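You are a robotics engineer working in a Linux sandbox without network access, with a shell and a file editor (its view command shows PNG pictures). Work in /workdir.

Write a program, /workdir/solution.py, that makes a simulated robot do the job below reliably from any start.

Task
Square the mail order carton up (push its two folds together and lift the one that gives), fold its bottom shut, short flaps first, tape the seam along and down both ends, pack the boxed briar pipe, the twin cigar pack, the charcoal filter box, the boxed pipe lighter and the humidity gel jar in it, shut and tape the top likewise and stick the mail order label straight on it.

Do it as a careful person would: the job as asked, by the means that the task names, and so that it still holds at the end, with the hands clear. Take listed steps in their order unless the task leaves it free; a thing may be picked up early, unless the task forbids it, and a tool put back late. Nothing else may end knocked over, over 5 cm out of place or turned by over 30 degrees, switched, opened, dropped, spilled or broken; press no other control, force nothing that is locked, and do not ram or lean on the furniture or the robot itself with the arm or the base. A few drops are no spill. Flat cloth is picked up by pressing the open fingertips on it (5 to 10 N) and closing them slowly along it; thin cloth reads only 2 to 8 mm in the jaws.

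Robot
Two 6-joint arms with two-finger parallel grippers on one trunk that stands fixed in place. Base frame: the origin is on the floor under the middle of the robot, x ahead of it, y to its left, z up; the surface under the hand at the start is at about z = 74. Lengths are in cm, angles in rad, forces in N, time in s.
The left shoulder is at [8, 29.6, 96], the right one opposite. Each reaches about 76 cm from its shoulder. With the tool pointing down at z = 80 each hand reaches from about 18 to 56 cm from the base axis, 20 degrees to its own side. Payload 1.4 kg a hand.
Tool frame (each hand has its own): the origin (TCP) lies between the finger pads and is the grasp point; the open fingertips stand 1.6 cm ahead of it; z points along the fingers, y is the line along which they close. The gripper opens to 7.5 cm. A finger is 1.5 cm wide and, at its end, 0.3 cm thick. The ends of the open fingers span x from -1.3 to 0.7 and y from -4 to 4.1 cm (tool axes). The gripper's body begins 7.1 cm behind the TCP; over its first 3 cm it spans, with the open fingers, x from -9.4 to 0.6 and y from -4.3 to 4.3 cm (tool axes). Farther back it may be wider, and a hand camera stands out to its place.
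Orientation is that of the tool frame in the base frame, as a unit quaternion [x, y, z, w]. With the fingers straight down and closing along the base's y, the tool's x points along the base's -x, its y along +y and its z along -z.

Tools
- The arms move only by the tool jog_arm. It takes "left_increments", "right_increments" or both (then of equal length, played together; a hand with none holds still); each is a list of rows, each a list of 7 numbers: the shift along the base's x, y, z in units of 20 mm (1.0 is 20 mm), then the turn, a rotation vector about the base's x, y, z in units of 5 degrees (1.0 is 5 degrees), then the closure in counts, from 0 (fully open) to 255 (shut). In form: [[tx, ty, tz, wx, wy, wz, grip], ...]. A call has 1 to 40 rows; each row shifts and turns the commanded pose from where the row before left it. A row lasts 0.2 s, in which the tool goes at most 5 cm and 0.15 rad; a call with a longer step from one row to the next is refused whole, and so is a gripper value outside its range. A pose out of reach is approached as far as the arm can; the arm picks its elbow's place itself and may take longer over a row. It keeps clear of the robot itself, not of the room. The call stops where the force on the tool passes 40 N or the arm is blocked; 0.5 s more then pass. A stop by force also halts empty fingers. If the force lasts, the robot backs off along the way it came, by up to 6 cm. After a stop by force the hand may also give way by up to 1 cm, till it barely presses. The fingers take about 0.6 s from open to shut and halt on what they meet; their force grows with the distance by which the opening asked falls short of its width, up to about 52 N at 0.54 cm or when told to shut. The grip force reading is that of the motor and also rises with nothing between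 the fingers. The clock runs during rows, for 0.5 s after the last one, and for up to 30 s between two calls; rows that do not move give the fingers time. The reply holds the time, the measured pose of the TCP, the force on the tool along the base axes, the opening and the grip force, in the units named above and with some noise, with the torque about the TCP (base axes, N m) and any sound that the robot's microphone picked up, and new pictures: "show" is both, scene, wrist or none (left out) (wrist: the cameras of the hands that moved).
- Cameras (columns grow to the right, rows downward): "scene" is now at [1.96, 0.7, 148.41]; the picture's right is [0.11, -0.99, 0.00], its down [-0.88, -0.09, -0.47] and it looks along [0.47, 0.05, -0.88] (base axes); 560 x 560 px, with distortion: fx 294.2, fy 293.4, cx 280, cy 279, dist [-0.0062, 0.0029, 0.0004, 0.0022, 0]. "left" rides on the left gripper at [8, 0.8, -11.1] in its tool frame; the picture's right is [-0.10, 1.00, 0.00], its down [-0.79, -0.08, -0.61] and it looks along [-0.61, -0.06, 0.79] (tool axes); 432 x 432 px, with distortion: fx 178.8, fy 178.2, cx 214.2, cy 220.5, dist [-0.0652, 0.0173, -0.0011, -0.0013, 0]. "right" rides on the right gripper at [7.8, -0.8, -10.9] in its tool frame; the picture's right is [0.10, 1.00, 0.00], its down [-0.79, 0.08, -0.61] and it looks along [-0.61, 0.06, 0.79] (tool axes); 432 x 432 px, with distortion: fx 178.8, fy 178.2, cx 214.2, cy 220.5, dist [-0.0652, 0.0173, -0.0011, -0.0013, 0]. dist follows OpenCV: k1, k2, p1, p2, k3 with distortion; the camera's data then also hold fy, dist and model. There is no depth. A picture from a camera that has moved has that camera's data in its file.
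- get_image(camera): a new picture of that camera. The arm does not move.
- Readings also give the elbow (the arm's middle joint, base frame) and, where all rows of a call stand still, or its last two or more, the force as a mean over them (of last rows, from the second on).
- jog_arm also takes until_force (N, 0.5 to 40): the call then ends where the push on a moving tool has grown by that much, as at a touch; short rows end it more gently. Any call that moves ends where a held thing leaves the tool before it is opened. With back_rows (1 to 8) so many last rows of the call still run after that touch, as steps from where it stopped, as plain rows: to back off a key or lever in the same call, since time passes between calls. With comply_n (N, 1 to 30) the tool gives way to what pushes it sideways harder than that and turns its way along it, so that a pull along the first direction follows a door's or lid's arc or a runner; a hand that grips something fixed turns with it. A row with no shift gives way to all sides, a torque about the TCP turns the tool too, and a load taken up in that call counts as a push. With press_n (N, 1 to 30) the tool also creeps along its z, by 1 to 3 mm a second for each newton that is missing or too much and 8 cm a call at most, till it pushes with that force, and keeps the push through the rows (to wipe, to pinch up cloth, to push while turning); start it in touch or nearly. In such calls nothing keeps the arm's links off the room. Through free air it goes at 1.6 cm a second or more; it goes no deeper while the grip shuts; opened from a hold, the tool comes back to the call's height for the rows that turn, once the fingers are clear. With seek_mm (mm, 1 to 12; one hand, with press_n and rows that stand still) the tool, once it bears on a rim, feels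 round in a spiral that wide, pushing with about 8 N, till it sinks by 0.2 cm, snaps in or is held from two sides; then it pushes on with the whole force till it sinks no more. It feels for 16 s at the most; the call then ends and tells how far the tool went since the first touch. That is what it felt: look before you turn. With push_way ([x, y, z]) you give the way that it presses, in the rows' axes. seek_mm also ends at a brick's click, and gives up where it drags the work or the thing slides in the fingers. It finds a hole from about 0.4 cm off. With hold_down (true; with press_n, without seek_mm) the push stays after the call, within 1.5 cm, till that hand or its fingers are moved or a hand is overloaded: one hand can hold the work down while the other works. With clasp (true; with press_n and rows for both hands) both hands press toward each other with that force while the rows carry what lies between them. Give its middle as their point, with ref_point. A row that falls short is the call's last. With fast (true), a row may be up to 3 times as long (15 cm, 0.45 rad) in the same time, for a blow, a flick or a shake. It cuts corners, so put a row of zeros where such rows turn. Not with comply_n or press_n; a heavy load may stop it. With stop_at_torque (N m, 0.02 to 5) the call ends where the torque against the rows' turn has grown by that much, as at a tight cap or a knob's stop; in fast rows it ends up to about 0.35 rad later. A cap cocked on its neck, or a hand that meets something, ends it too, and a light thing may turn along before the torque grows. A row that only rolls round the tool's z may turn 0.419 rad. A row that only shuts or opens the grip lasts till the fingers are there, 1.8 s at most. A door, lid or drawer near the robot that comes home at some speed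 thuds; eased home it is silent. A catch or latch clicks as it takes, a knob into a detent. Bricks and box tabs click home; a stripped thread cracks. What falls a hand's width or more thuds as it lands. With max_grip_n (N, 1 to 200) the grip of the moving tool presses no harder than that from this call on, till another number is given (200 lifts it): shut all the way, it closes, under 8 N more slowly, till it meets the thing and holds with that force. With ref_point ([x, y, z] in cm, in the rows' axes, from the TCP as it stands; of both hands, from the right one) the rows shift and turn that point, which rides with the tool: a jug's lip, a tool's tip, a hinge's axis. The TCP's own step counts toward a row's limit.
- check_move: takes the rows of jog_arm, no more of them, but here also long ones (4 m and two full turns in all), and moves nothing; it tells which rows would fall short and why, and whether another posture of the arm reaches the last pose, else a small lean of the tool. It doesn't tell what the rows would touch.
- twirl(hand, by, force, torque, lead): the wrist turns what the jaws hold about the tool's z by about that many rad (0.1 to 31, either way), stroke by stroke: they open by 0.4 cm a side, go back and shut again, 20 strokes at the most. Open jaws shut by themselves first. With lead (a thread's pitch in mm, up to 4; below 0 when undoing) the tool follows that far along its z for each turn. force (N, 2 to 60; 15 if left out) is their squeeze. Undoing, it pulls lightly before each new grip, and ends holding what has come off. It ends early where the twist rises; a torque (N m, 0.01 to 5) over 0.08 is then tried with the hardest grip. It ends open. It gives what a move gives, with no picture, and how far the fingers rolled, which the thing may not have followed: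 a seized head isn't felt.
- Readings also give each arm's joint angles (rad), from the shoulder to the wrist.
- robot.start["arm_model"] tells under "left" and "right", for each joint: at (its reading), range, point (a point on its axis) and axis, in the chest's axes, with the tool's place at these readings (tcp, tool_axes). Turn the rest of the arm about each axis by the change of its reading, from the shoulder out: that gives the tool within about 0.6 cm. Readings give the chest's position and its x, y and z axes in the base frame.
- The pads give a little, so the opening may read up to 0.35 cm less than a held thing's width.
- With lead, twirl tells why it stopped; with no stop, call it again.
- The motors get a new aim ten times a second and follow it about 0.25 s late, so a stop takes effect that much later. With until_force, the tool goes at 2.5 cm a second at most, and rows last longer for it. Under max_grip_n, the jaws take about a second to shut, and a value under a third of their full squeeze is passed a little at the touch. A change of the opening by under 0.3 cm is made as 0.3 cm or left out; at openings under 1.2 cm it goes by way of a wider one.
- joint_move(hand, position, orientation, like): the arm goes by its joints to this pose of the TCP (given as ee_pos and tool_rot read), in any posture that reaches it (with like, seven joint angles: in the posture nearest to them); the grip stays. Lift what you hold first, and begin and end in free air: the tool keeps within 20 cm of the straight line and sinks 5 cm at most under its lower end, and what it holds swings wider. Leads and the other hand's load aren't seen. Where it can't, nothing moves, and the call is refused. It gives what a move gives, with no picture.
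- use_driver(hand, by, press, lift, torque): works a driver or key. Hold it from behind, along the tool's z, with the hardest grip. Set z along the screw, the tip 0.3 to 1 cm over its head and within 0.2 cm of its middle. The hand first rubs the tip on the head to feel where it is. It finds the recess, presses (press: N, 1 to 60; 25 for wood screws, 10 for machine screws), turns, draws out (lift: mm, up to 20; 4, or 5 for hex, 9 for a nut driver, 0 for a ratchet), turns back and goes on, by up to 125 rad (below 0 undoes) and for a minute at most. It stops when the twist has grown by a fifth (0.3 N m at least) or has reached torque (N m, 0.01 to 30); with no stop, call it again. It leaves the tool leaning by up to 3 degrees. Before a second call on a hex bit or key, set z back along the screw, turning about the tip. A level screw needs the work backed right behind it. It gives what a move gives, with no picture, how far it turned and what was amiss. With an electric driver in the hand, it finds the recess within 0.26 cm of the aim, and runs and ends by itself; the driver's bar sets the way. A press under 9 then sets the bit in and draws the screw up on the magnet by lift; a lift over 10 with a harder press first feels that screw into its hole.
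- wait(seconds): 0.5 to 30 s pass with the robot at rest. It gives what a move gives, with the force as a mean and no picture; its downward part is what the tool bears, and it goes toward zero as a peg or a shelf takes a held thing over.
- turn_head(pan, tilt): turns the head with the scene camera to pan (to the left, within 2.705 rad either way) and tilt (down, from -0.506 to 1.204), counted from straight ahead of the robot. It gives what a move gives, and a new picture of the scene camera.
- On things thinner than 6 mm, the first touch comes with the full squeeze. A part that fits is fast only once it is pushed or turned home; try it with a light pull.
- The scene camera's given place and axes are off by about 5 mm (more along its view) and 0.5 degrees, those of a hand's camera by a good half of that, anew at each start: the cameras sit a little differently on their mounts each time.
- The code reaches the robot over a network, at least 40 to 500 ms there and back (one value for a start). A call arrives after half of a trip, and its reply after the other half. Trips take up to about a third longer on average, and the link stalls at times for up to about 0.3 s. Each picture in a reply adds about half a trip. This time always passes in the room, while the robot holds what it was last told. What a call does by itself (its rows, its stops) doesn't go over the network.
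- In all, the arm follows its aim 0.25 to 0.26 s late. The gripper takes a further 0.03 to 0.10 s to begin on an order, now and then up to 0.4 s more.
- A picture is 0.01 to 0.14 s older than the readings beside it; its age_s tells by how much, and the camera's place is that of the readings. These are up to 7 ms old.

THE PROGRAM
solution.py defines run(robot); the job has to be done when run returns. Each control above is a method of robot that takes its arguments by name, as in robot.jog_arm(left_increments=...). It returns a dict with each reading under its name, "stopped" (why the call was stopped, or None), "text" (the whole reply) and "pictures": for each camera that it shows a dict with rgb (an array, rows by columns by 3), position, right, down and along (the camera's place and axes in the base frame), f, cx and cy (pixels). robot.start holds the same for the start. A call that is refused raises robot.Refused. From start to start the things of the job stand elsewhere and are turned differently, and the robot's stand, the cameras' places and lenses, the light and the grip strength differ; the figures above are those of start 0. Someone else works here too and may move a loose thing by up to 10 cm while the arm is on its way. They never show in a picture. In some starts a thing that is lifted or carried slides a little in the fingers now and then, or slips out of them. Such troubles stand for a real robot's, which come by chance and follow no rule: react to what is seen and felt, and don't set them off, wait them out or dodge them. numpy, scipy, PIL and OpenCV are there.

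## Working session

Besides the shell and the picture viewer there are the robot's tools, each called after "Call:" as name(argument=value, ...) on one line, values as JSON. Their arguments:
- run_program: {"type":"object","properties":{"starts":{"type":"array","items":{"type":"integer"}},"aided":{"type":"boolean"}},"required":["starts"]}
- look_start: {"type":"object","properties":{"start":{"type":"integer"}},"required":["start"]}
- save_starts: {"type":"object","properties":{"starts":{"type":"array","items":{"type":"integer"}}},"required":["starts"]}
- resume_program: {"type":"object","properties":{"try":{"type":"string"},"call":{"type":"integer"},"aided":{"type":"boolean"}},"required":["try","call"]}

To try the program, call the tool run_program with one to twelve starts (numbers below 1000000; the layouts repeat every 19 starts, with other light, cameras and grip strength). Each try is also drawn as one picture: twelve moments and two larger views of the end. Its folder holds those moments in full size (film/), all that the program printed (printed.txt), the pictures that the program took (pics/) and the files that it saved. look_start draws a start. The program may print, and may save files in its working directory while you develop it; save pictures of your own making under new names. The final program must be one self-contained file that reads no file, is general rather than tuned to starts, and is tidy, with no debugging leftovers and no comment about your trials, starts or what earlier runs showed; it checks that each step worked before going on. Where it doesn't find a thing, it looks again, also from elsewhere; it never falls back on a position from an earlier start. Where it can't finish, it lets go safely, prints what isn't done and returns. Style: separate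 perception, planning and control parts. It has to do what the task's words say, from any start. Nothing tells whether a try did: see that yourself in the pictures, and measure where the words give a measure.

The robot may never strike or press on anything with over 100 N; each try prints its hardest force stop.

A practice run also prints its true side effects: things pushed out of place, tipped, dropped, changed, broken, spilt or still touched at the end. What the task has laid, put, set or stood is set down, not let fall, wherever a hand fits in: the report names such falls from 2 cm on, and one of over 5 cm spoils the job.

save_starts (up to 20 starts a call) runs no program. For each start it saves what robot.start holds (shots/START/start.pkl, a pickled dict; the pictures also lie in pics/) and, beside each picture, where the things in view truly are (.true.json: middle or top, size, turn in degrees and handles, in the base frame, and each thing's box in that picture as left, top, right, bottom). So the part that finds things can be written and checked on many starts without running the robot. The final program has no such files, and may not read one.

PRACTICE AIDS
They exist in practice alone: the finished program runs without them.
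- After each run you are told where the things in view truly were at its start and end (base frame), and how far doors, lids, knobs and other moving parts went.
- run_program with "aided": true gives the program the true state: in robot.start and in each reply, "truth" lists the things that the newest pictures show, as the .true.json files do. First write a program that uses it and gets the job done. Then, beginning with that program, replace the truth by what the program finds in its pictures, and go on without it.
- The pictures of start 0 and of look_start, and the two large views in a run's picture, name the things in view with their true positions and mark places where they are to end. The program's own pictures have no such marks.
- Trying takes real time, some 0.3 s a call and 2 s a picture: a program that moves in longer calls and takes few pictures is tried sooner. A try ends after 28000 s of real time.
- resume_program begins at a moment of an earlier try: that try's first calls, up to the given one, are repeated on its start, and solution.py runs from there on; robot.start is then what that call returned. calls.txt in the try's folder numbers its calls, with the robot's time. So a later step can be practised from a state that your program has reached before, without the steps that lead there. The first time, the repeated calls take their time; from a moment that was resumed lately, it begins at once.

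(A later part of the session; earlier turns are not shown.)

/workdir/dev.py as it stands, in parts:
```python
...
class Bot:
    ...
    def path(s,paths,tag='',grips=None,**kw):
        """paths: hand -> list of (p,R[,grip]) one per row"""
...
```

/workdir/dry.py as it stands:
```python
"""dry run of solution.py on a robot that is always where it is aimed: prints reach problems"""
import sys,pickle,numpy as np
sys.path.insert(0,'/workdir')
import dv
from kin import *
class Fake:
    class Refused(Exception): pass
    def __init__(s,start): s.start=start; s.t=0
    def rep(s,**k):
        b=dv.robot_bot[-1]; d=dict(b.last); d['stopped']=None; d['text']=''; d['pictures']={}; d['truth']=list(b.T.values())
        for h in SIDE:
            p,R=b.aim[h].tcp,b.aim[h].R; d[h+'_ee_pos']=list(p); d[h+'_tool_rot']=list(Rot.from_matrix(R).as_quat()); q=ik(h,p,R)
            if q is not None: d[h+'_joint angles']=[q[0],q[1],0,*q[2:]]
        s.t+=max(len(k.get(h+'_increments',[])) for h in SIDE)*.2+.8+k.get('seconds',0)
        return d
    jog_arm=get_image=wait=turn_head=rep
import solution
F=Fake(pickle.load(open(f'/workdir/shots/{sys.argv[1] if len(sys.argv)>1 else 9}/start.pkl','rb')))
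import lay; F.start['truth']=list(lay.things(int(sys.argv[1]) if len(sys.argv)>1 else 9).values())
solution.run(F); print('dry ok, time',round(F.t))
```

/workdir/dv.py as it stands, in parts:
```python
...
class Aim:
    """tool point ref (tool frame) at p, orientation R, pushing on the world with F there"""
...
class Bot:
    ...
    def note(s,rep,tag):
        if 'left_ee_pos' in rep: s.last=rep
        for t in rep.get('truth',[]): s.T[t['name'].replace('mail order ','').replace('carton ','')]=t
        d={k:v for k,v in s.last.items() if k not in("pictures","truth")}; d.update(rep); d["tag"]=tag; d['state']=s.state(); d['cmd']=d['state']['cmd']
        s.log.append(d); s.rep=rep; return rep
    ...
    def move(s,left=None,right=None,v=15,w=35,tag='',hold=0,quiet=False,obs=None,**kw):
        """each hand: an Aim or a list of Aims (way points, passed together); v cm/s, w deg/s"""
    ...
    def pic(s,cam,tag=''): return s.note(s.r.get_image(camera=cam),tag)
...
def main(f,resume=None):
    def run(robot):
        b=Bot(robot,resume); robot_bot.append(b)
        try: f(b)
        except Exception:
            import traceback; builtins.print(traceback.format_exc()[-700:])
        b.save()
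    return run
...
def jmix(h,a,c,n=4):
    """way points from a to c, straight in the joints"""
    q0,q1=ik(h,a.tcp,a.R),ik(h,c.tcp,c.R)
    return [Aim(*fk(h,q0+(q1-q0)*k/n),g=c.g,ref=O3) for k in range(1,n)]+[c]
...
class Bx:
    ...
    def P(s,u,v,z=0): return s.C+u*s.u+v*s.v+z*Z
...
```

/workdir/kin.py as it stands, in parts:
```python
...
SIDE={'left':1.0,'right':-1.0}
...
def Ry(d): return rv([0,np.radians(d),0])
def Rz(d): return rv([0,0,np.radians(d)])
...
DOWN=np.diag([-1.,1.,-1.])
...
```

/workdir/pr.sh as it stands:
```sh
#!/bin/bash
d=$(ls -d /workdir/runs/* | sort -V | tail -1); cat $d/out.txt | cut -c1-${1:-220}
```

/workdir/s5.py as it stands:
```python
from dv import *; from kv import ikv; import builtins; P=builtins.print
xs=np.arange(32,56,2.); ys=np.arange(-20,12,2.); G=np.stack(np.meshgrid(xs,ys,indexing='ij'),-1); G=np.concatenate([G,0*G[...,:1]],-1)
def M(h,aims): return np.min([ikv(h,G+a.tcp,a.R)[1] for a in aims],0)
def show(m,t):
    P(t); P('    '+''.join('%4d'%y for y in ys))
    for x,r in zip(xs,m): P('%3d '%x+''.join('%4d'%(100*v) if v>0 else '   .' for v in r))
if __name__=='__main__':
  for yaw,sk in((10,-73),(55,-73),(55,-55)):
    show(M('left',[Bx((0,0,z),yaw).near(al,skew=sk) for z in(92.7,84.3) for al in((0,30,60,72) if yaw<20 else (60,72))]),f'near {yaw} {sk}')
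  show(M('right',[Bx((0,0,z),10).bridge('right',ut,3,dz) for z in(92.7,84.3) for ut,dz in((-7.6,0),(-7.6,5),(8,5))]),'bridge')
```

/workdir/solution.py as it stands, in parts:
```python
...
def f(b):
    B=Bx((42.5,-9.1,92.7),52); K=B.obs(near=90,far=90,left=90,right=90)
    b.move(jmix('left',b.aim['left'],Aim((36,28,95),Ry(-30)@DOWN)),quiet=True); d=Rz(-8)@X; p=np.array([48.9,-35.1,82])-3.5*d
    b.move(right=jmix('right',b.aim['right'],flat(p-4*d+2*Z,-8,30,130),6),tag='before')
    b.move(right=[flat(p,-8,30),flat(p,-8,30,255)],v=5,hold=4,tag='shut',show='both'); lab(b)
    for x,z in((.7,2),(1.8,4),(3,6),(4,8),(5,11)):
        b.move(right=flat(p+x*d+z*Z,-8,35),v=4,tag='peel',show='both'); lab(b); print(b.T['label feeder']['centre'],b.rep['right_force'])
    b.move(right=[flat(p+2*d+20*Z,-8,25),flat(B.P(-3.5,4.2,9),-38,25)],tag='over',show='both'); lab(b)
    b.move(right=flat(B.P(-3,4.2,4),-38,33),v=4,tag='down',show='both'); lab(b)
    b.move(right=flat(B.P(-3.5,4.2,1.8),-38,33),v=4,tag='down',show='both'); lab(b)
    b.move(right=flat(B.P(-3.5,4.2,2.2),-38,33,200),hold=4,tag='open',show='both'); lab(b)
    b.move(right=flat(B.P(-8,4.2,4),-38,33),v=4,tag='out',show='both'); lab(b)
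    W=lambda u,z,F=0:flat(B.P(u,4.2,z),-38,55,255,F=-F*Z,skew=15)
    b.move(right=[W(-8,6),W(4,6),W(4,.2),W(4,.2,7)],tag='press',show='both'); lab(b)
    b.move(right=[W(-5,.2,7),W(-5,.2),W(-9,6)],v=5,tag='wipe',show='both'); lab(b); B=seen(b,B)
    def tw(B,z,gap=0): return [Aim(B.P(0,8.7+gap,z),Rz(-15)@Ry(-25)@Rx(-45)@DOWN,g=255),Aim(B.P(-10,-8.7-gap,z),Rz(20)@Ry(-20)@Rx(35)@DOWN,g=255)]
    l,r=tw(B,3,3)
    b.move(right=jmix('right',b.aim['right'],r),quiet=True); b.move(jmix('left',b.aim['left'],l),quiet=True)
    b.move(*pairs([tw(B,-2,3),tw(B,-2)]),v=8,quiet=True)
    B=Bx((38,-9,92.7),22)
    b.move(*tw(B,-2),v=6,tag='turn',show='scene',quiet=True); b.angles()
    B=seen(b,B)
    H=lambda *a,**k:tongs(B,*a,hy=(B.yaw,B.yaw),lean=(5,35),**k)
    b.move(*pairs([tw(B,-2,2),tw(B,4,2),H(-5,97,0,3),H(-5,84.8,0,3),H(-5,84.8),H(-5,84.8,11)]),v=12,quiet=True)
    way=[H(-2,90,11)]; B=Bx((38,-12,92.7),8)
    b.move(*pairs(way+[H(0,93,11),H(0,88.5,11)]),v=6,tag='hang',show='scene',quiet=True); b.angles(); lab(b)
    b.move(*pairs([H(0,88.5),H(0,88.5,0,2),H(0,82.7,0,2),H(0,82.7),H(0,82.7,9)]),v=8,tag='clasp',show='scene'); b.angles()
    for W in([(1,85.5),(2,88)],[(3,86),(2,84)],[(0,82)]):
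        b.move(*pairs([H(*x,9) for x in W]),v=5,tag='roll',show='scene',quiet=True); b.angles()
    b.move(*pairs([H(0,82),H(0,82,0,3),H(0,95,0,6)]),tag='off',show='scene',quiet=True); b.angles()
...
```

Call:
resume_program(try="runs/049_start9", call=144, aided=true)

```text
start 9: the program ran to its end; ended at 493 s after 26 calls; force stops 0; side effects: wc label is still touched; picture: runs/053_start9/film.png
truly, at the start (base frame, cm): mail order carton middle [37.0, 3.4, 74.2], turned -98.0 degrees; boxed briar pipe middle [58.5, 10.2, 75.9], turned -84.0 degrees; mail order carton inside top [32.6, 4.0, 82.8], turned -98.0 degrees; twin cigar pack middle [38.0, 39.1, 75.3], turned -84.0 degrees; charcoal filter box middle [46.7, 32.5, 75.7], turned 101.0 degrees; boxed pipe lighter middle [58.4, 27.5, 75.4], turned 21.0 degrees; humidity gel jar middle [27.9, 29.9, 75.9], turned -30.0 degrees; mail order label middle [48.9, -35.1, 81.5], turned -98.0 degrees; red tape gun middle [32.0, -47.0, 76.9], turned 2.0 degrees; label feeder middle [51.5, -35.4, 77.7], turned -98.0 degrees; mail order carton right wall middle [34.2, -17.4, 74.5], turned to 2.0 degrees (shut 90.0, open 0.0); mail order carton right bottom flap middle [25.2, -16.2, 74.5], turned to -0.0 degrees (shut 90.0, open 0.0); mail order carton back wall middle [34.7, -13.4, 75.2], turned to 178.0 degrees (shut 90.0, open 0.0); mail order carton back bottom flap middle [25.4, -12.1, 75.2], turned to 0.0 degrees (shut 90.0, open 0.0); mail order carton back top flap middle [44.0, -14.7, 75.2], turned to 0.0 degrees (shut 90.0, open 0.0)
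truly, at the end (base frame, cm): mail order carton middle [43.6, -14.3, 87.6], turned -76.0 degrees; boxed briar pipe middle [58.5, 10.2, 75.9], turned -84.0 degrees; mail order carton inside top [52.1, -12.3, 92.1], turned -76.0 degrees; twin cigar pack middle [37.5, 38.9, 75.3], turned -86.0 degrees; charcoal filter box middle [46.7, 32.5, 75.7], turned 101.0 degrees; boxed pipe lighter middle [58.4, 27.5, 75.4], turned 21.0 degrees; humidity gel jar middle [27.9, 29.9, 75.9], turned -30.0 degrees; mail order label middle [41.5, -28.6, 90.6], turned -165.0 degrees; mail order carton left wall middle [49.2, -0.2, 87.6], turned to 88.4 degrees (shut 90.0, open 0.0); mail order carton right wall middle [55.1, -24.9, 87.6], turned to 88.4 degrees (shut 90.0, open 0.0); mail order carton right bottom flap middle [54.2, -20.6, 92.3], turned to 89.9 degrees (shut 90.0, open 0.0); mail order carton left bottom flap middle [50.1, -4.4, 92.3], turned to 89.9 degrees (shut 90.0, open 0.0); mail order carton front bottom flap middle [47.8, -13.3, 92.7], turned to 90.1 degrees (shut 90.0, open 0.0); label feeder middle [51.5, -35.4, 77.7], turned -98.0 degrees; mail order carton right top flap middle [55.1, -24.8, 78.7], turned to 1.4 degrees (shut 90.0, open 0.0); mail order carton left top flap middle [49.2, -0.1, 78.7], turned to -1.0 degrees (shut 90.0, open 0.0)
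truly, parts that move: mail order carton right wall turns from 90 (shut) to 0 (open) degrees: 2 at the start, 2 to 88.4 on the way, 88.4 at the end; mail order carton right bottom flap turns from 90 (shut) to 0 (open) degrees: -0 at the start, -0 to 89.9 on the way, 89.9 at the end; mail order carton back wall turns from 90 (shut) to 0 (open) degrees: 178 at the start, 91.6 to 178 on the way, 91.6 at the end; mail order carton back bottom flap turns from 90 (shut) to 0 (open) degrees: 0 at the start, 0 to 89.7 on the way, 89.7 at the end; mail order carton back top flap turns from 90 (shut) to 0 (open) degrees: 0 at the start, 0 to 0 on the way, 0 at the end; mail order carton left bottom flap turns from 90 (shut) to 0 (open) degrees: 90 at the start, 89.9 to 90 on the way, 89.9 at the end; mail order carton left wall turns from 90 (shut) to 0 (open) degrees: 88.4 at the start, 88.4 to 88.4 on the way, 88.4 at the end; mail order carton front bottom flap turns from 90 (shut) to 0 (open) degrees: 90.2 at the start, 90.1 to 90.2 on the way, 90.1 at the end
```

```bash
cd /workdir; ./pr.sh 200 | sed 's/A.*w=[0-9]* \[/A [/; s/.size.: .7.6, 11.4, 0.0., //';  python3 mont.py last right 7 1 80,20,340,280 :13
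```

```text
#146 before   t=426 r [ 41.7 -34.3  84.1] err [ 0.3 -0.2  0.1] r [ 1.  0. -0.] push [-2. -0.  2.] w 3.65 
#147 shut     t=429 r [ 46.  -34.6  83.2] err [0.5 0.  1.2] r [-1. -3.  1.] push [ 4. -0. -3.] w 0.02 
   label [{'centre': [49.7, -35.2, 82.5], 'yaw': -98.0, 'tilt': 0, 'foot_top_z': [81.5, 83.4]}] None
#148 peel     t=431 r [ 46.  -34.6  83.6] err [-0.2  0.1 -0.4] r [1. 0. 1.] push [ 0. -1. -0.] w 0.02 
   label [{'centre': [49.5, -35.2, 82.8], 'yaw': -98.0, 'tilt': 2, 'foot_top_z': [81.5, 84.0]}] None
[51.5, -35.4, 77.7] [-2.3, 0.5, -0.3]
#149 peel     t=432 r [ 47.  -34.8  85.6] err [-0.2  0.1 -0.4] r [1. 1. 1.] push [ 1. -1. -1.] w 0.02 
   label [{'centre': [50.4, -35.4, 83.7], 'yaw': -98.0, 'tilt': 22, 'foot_top_z': [81.5, 86.0]}] None
[51.5, -35.4, 77.7] [-0.6, -0.2, -4.5]
#150 peel     t=434 r [ 48.1 -34.9  87.5] err [-0.3  0.1 -0.5] r [0. 1. 1.] push [ 0. -1. -0.] w 0.02 
   label [{'centre': [51.1, -35.4, 84.7], 'yaw': -98.0, 'tilt': 34, 'foot_top_z': [81.5, 87.9]}] None
[51.5, -35.4, 77.7] [0.0, -1.2, -4.8]
#151 peel     t=435 r [ 49.2 -35.2  89.4] err [-0.2  0.  -0.6] r [1. 1. 1.] push [-1. -1.  1.] w 0.02 
   label [{'centre': [51.4, -35.5, 85.6], 'yaw': -98.0, 'tilt': 49, 'foot_top_z': [81.5, 89.8]}] None
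[51.5, -35.4, 77.7] [-0.7, -0.3, -3.0]
#152 peel     t=437 r [ 50.4 -35.3  92.3] err [ 0.  -0.  -0.7] r [0. 1. 1.] push [-4. -1.  2.] w 0.02 
   label [{'centre': [52.6, -35.7, 88.5], 'yaw': -98.0, 'tilt': 49, 'foot_top_z': [84.3, 92.6]}] None
[51.5, -35.4, 77.7] [-0.2, -0.3, -2.6]
#153 over     t=441 r [ 42.4  -3.7 101.6] err [ 0.  -0.1 -0.1] r [0. 0. 1.] push [-2. -1.  0.] w 0.02 
   label [{'centre': [44.4, -5.7, 99.6], 'yaw': -127.0, 'tilt': 38, 'foot_top_z': [96.4, 102.8]}] None
#154 down     t=443 r [42.9 -3.8 97.5] err [0.2 0.2 0.8] r [ 1. -1.  1.] push [-1. -1. -1.] w 0.02 
   label [{'centre': [45.2, -5.8, 95.9], 'yaw': -127.0, 'tilt': 33, 'foot_top_z': [92.9, 98.9]}] None
#155 down     t=445 r [42.6 -3.7 95.2] err [ 0.3 -0.1  0.7] r [ 1. -0.  0.] push [-1. -0. -0.] w 0.02 
   label [{'centre': [45.5, -6.2, 94.8], 'yaw': -127.0, 'tilt': 19, 'foot_top_z': [92.9, 96.6]}] None
#156 open     t=447 r [42.6 -3.7 95.1] err [ 0.3 -0.1  0.2] r [ 1. -0.  0.] push [-3. -0.  0.] w 1.63 
   label [{'centre': [45.2, -6.0, 94.4], 'yaw': -127.0, 'tilt': 13, 'foot_top_z': [92.9, 95.8]}] None
#157 out      t=449 r [38.8 -1.  96.7] err [ 0.1 -0.1  0. ] r [1. 0. 1.] push [-2. -1.  1.] w 1.63 
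   label [{'centre': [41.9, -2.3, 95.2], 'yaw': -116.0, 'tilt': 40, 'foot_top_z': [92.9, 97.6]}] None
#158 press    t=453 r [48.3 -8.3 93.9] err [ 0.1 -0.   1. ] r [ 0. -1.  0.] push [ 1. -0. -9.] w 0.02 
   label [{'centre': [51.7, -10.5, 94.3], 'yaw': -128.0, 'tilt': 0, 'foot_top_z': [92.8, 95.9]}] None
#159 wipe     t=458 r [38.2 -0.4 98.9] err [ 0.2 -0.2  0.2] r [ 1. -0.  0.] push [-1. -0.  0.] w 0.02 
   label [{'centre': [41.2, -2.3, 96.9], 'yaw': -127.0, 'tilt': 43, 'foot_top_z': [92.9, 100.8]}] None
   A [([27.5, -4.2, 87.6], -69.0, 90)] [([35.6, -1.1, 92.1], -69.0)]
   A [([42.6, -15.2, 87.6], -74.0, 90)] [([51.0, -12.9, 92.1], -74.0)]
   label [{'centre': [38.0, -17.6, 86.9], 'yaw': -166.0, 'tilt': 128, 'foot_top_z': [81.6, 92.2]}] None
#166 clasp    t=484 l [37.1 -2.9 85.4] err [ 0.9 -3.5  2.7] r [-7. -4. -3.] push [0. 0. 1.] w 0.0 
#166 clasp    t=484 r [ 37.7 -21.3  83.7] err [-2.   3.3  1. ] r [8. 4. 3.] push [-1. -0.  0.] w 0.02 
   A [([42.6, -15.2, 87.6], -74.0, 90)] [([51.0, -12.9, 92.1], -74.0)]
   A [([42.7, -15.3, 87.6], -74.0, 90)] [([51.1, -12.9, 92.1], -74.0)]
   A [([43.8, -14.4, 87.6], -76.0, 90)] [([52.2, -12.3, 92.1], -76.0)]
   A [([43.6, -14.3, 87.6], -76.0, 90)] [([52.1, -12.3, 92.1], -76.0)]
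   A [([43.6, -14.3, 87.6], -76.0, 90)] [([52.1, -12.3, 92.1], -76.0)]
(520, 1820, 3)
```

View /workdir/v/a.png

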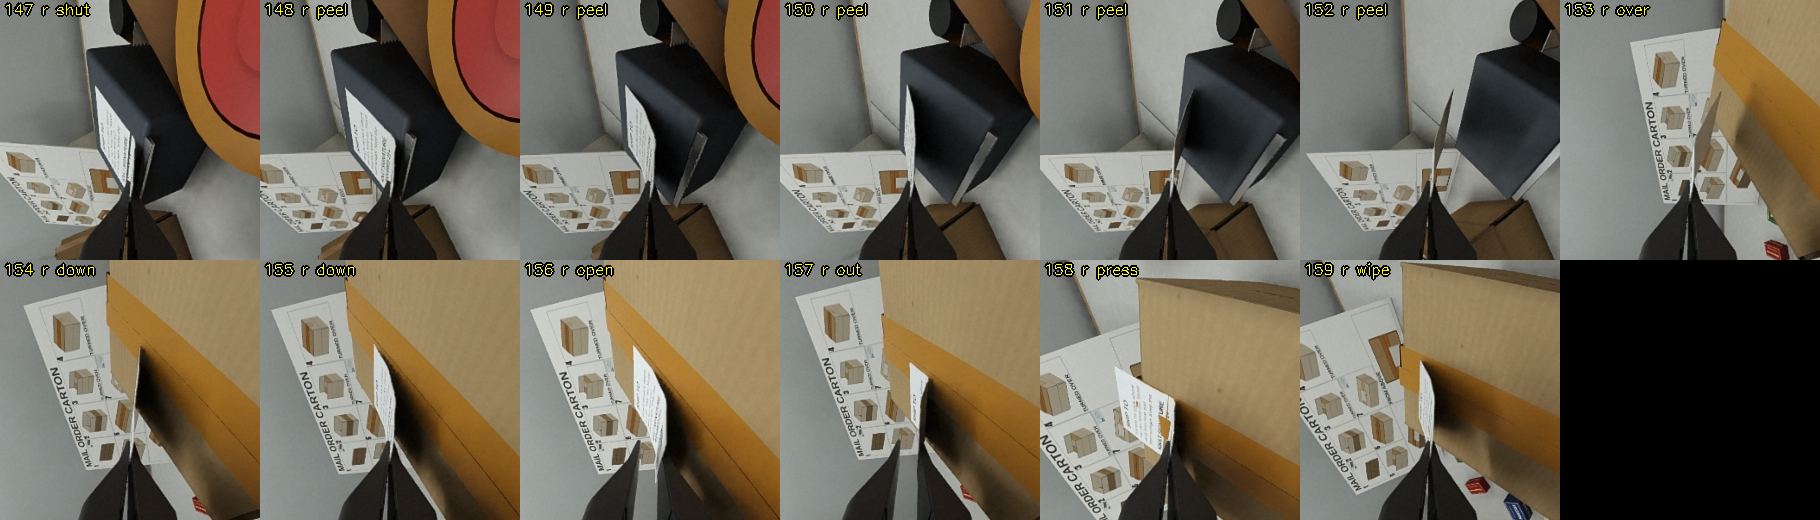

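```bash
cd /workdir
python3 - <<'E'
s=open('solution.py').read()
i=s.index("    b.move(jmix('left',b.aim['left'],Aim((36,28"); j=s.index("    def tw(")
open('solution.py','w').write(s[:i]+s[j:])
from s5 import *
zs=np.arange(74,125,1.)
for name,sp in(('cam near',0),('cam far',115),('cam side',90)):
  P(name)
  for tilt in(-10,0,10,20,30,40):
    row=[]
    for r in range(25,66,5):
        m=ikv('left',np.c_[6+r+0*zs,30+0*zs,zs],Ry(-tilt)@DOWN@Rz(sp*.95))[1]; ok=zs[m>.04]; row.append('%3d:%3d'%(r,ok.max()) if len(ok) else '%3d:  -'%r)
    P('%3d'%tilt,' '.join(row))
E
python3 dry.py
```

```text
cam near
-10  25: 98  30: 96  35: 93  40: 88  45: 75  50:  -  55:  -  60:  -  65:  -
  0  25:102  30:101  35: 99  40: 95  45: 89  50:  -  55:  -  60:  -  65:  -
 10  25:106  30:106  35:104  40:102  45: 97  50: 89  55:  -  60:  -  65:  -
 20  25:110  30:110  35:109  40:107  45:104  50: 98  55: 88  60:  -  65:  -
 30  25:115  30:115  35:114  40:113  45:110  50:105  55: 98  60: 86  65:  -
 40  25:119  30:120  35:119  40:118  45:115  50:111  55:106  60: 98  65: 82
cam far
-10  25: 98  30: 97  35: 95  40: 93  45: 88  50: 77  55:  -  60:  -  65:  -
  0  25:102  30:102  35:101  40: 99  45: 96  50: 90  55:  -  60:  -  65:  -
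 10  25:106  30:107  35:107  40:105  45:103  50: 99  55: 92  60:  -  65:  -
 20  25:111  30:112  35:112  40:111  45:109  50:106  55:101  60: 91  65:  -
 30  25:116  30:117  35:118  40:117  45:116  50:113  55:108  60:101  65: 88
 40  25:121  30:123  35:123  40:123  45:121  50:119  55:114  60:108  65:100
cam side
-10  25: 98  30: 97  35: 95  40: 91  45: 86  50:  -  55:  -  60:  -  65:  -
  0  25:102  30:102  35:101  40: 98  45: 94  50: 87  55:  -  60:  -  65:  -
 10  25:106  30:107  35:106  40:104  45:101  50: 97  55: 87  60:  -  65:  -
 20  25:111  30:111  35:111  40:110  45:108  50:104  55: 97  60: 84  65:  -
 30  25:115  30:117  35:117  40:116  45:114  50:111  55:105  60: 97  65: 78
 40  25:121  30:122  35:122  40:121  45:120  50:116  55:112  60:105  65: 96
dry ok, time 36
```

Call:
resume_program(try="runs/049_start9", call=144, aided=true)

```text
start 9: the program ran to its end; ended at 450 s after 11 calls; force stops 0; side effects: none; picture: runs/054_start9/film.png
truly, at the start (base frame, cm): mail order carton middle [37.0, 3.4, 74.2], turned -98.0 degrees; boxed briar pipe middle [58.5, 10.2, 75.9], turned -84.0 degrees; mail order carton inside top [32.6, 4.0, 82.8], turned -98.0 degrees; twin cigar pack middle [38.0, 39.1, 75.3], turned -84.0 degrees; charcoal filter box middle [46.7, 32.5, 75.7], turned 101.0 degrees; boxed pipe lighter middle [58.4, 27.5, 75.4], turned 21.0 degrees; humidity gel jar middle [27.9, 29.9, 75.9], turned -30.0 degrees; mail order label middle [48.9, -35.1, 81.5], turned -98.0 degrees; red tape gun middle [32.0, -47.0, 76.9], turned 2.0 degrees; label feeder middle [51.5, -35.4, 77.7], turned -98.0 degrees; mail order carton right wall middle [34.2, -17.4, 74.5], turned to 2.0 degrees (shut 90.0, open 0.0);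 mail order carton right bottom flap middle [25.2, -16.2, 74.5], turned to -0.0 degrees (shut 90.0, open 0.0); mail order carton back wall middle [34.7, -13.4, 75.2], turned to 178.0 degrees (shut 90.0, open 0.0); mail order carton back bottom flap middle [25.4, -12.1, 75.2], turned to 0.0 degrees (shut 90.0, open 0.0); mail order carton back top flap middle [44.0, -14.7, 75.2], turned to 0.0 degrees (shut 90.0, open 0.0)
truly, at the end (base frame, cm): mail order carton middle [55.9, -9.0, 79.2], turned -83.0 degrees; boxed briar pipe middle [58.5, 10.2, 75.9], turned -84.0 degrees; twin cigar pack middle [37.5, 38.9, 75.3], turned -86.0 degrees; charcoal filter box middle [46.7, 32.5, 75.7], turned 101.0 degrees; boxed pipe lighter middle [58.4, 27.5, 75.4], turned 21.0 degrees; humidity gel jar middle [27.9, 29.9, 75.9], turned -30.0 degrees; mail order label middle [48.9, -35.1, 81.5], turned -98.0 degrees; mail order carton right top flap middle [48.8, -22.8, 88.2], turned to 0.8 degrees (shut 90.0, open 0.0); mail order carton left top flap middle [45.8, 2.4, 88.2], turned to -1.1 degrees (shut 90.0, open 0.0); mail order carton right wall middle [48.8, -22.9, 79.3], turned to 88.4 degrees (shut 90.0, open 0.0); mail order carton left wall middle [45.8, 2.3, 79.3], turned to 88.4 degrees (shut 90.0, open 0.0); mail order carton back top flap middle [38.7, -11.5, 88.7], turned to 0.5 degrees (shut 90.0, open 0.0); label feeder middle [51.5, -35.4, 77.7], turned -98.0 degrees; mail order carton back wall middle [38.7, -11.5, 79.3], turned to 91.6 degrees (shut 90.0, open 0.0); mail order carton right bottom flap middle [48.1, -18.6, 74.6], turned to 89.9 degrees (shut 90.0, open 0.0); red tape gun middle [29.7, -48.9, 76.9], turned 28.0 degrees
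truly, parts that move: mail order carton right wall turns from 90 (shut) to 0 (open) degrees: 2 at the start, 2 to 88.4 on the way, 88.4 at the end; mail order carton right bottom flap turns from 90 (shut) to 0 (open) degrees: -0 at the start, -0 to 89.9 on the way, 89.9 at the end; mail order carton back wall turns from 90 (shut) to 0 (open) degrees: 178 at the start, 91.6 to 178 on the way, 91.6 at the end; mail order carton back bottom flap turns from 90 (shut) to 0 (open) degrees: 0 at the start, 0 to 89.9 on the way, 89.9 at the end; mail order carton back top flap turns from 90 (shut) to 0 (open) degrees: 0 at the start, 0 to 0.5 on the way, 0.5 at the end; mail order carton left bottom flap turns from 90 (shut) to 0 (open) degrees: 90 at the start, 89.9 to 90 on the way, 89.9 at the end; mail order carton left wall turns from 90 (shut) to 0 (open) degrees: 88.4 at the start, 88.4 to 88.4 on the way, 88.4 at the end; mail order carton front bottom flap turns from 90 (shut) to 0 (open) degrees: 90.2 at the start, 90.2 to 90.2 on the way, 90.2 at the end
```

```bash
cd /workdir; ./pr.sh 200 | sed 's/A.*w=[0-9]* \[/A [/; s/.size.: .7.6, 11.4, 0.0., //'
```

```text
   A [([30.8, -11.2, 87.6], -71.0, 90)] [([39.0, -8.3, 92.1], -71.0)]
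   A [([43.9, -10.8, 90.9], -81.0, 142)] [([42.1, -11.1, 81.3], -81.0)]
   label [{'centre': [48.9, -35.1, 81.5], 'yaw': -98.0, 'tilt': 0, 'foot_top_z': [81.4, 81.6]}] None
#151 clasp    t=442 l [36.1 -0.  83.2] err [-0.1 -0.6  0.5] r [-1. -0. -1.] push [ 2. -8. -0.] w 0.0 
#151 clasp    t=442 r [ 39.7 -24.1  82.6] err [-0.1  0.4 -0.1] r [2. 1. 0.] push [-2.  7.  0.] w 0.0 
   A [([55.0, -8.9, 79.3], -82.0, 90)] []
   A [([55.2, -9.1, 79.3], -84.0, 77)] []
   A [([56.8, -8.8, 79.6], -84.0, 88)] []
   A [([55.9, -9.1, 79.3], -83.0, 90)] []
   A [([55.9, -9.0, 79.2], -83.0, 90)] []
```

```bash
cd /workdir
cat > solution.py <<'E'
import sys; sys.path.insert(0,'/workdir')
from tp import *
def home(h): return Aim((36,36*SIDE[h],112),Rz(10*SIDE[h])@Ry(-55)@DOWN,g=0,ref=O3)
def f(b):
    b.move(*[jmix(h,b.aim[h],home(h)) for h in SIDE],v=25,quiet=True,show='wrist')
    b.note(b.r.turn_head(pan=-.15,tilt=1.0),'head')
    A=lambda h,az,r,z,t:Aim(np.array([6,30*SIDE[h],z])+r*Rz(az*SIDE[h])@X,Rz(az*SIDE[h])@Ry(-t)@DOWN,ref=O3)
    b.move(right=A('right',35,22,101,5),v=25,quiet=True,show='wrist')
    b.move(A('left',-15,26,100,5),A('right',-15,26,100,5),v=25,quiet=True,show='both')
    b.move(A('left',-50,30,100,5),home('right'),v=25,quiet=True); b.pic('left')
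run=main(f)
E
python3 dry.py
```

```text
dry ok, time 13
```

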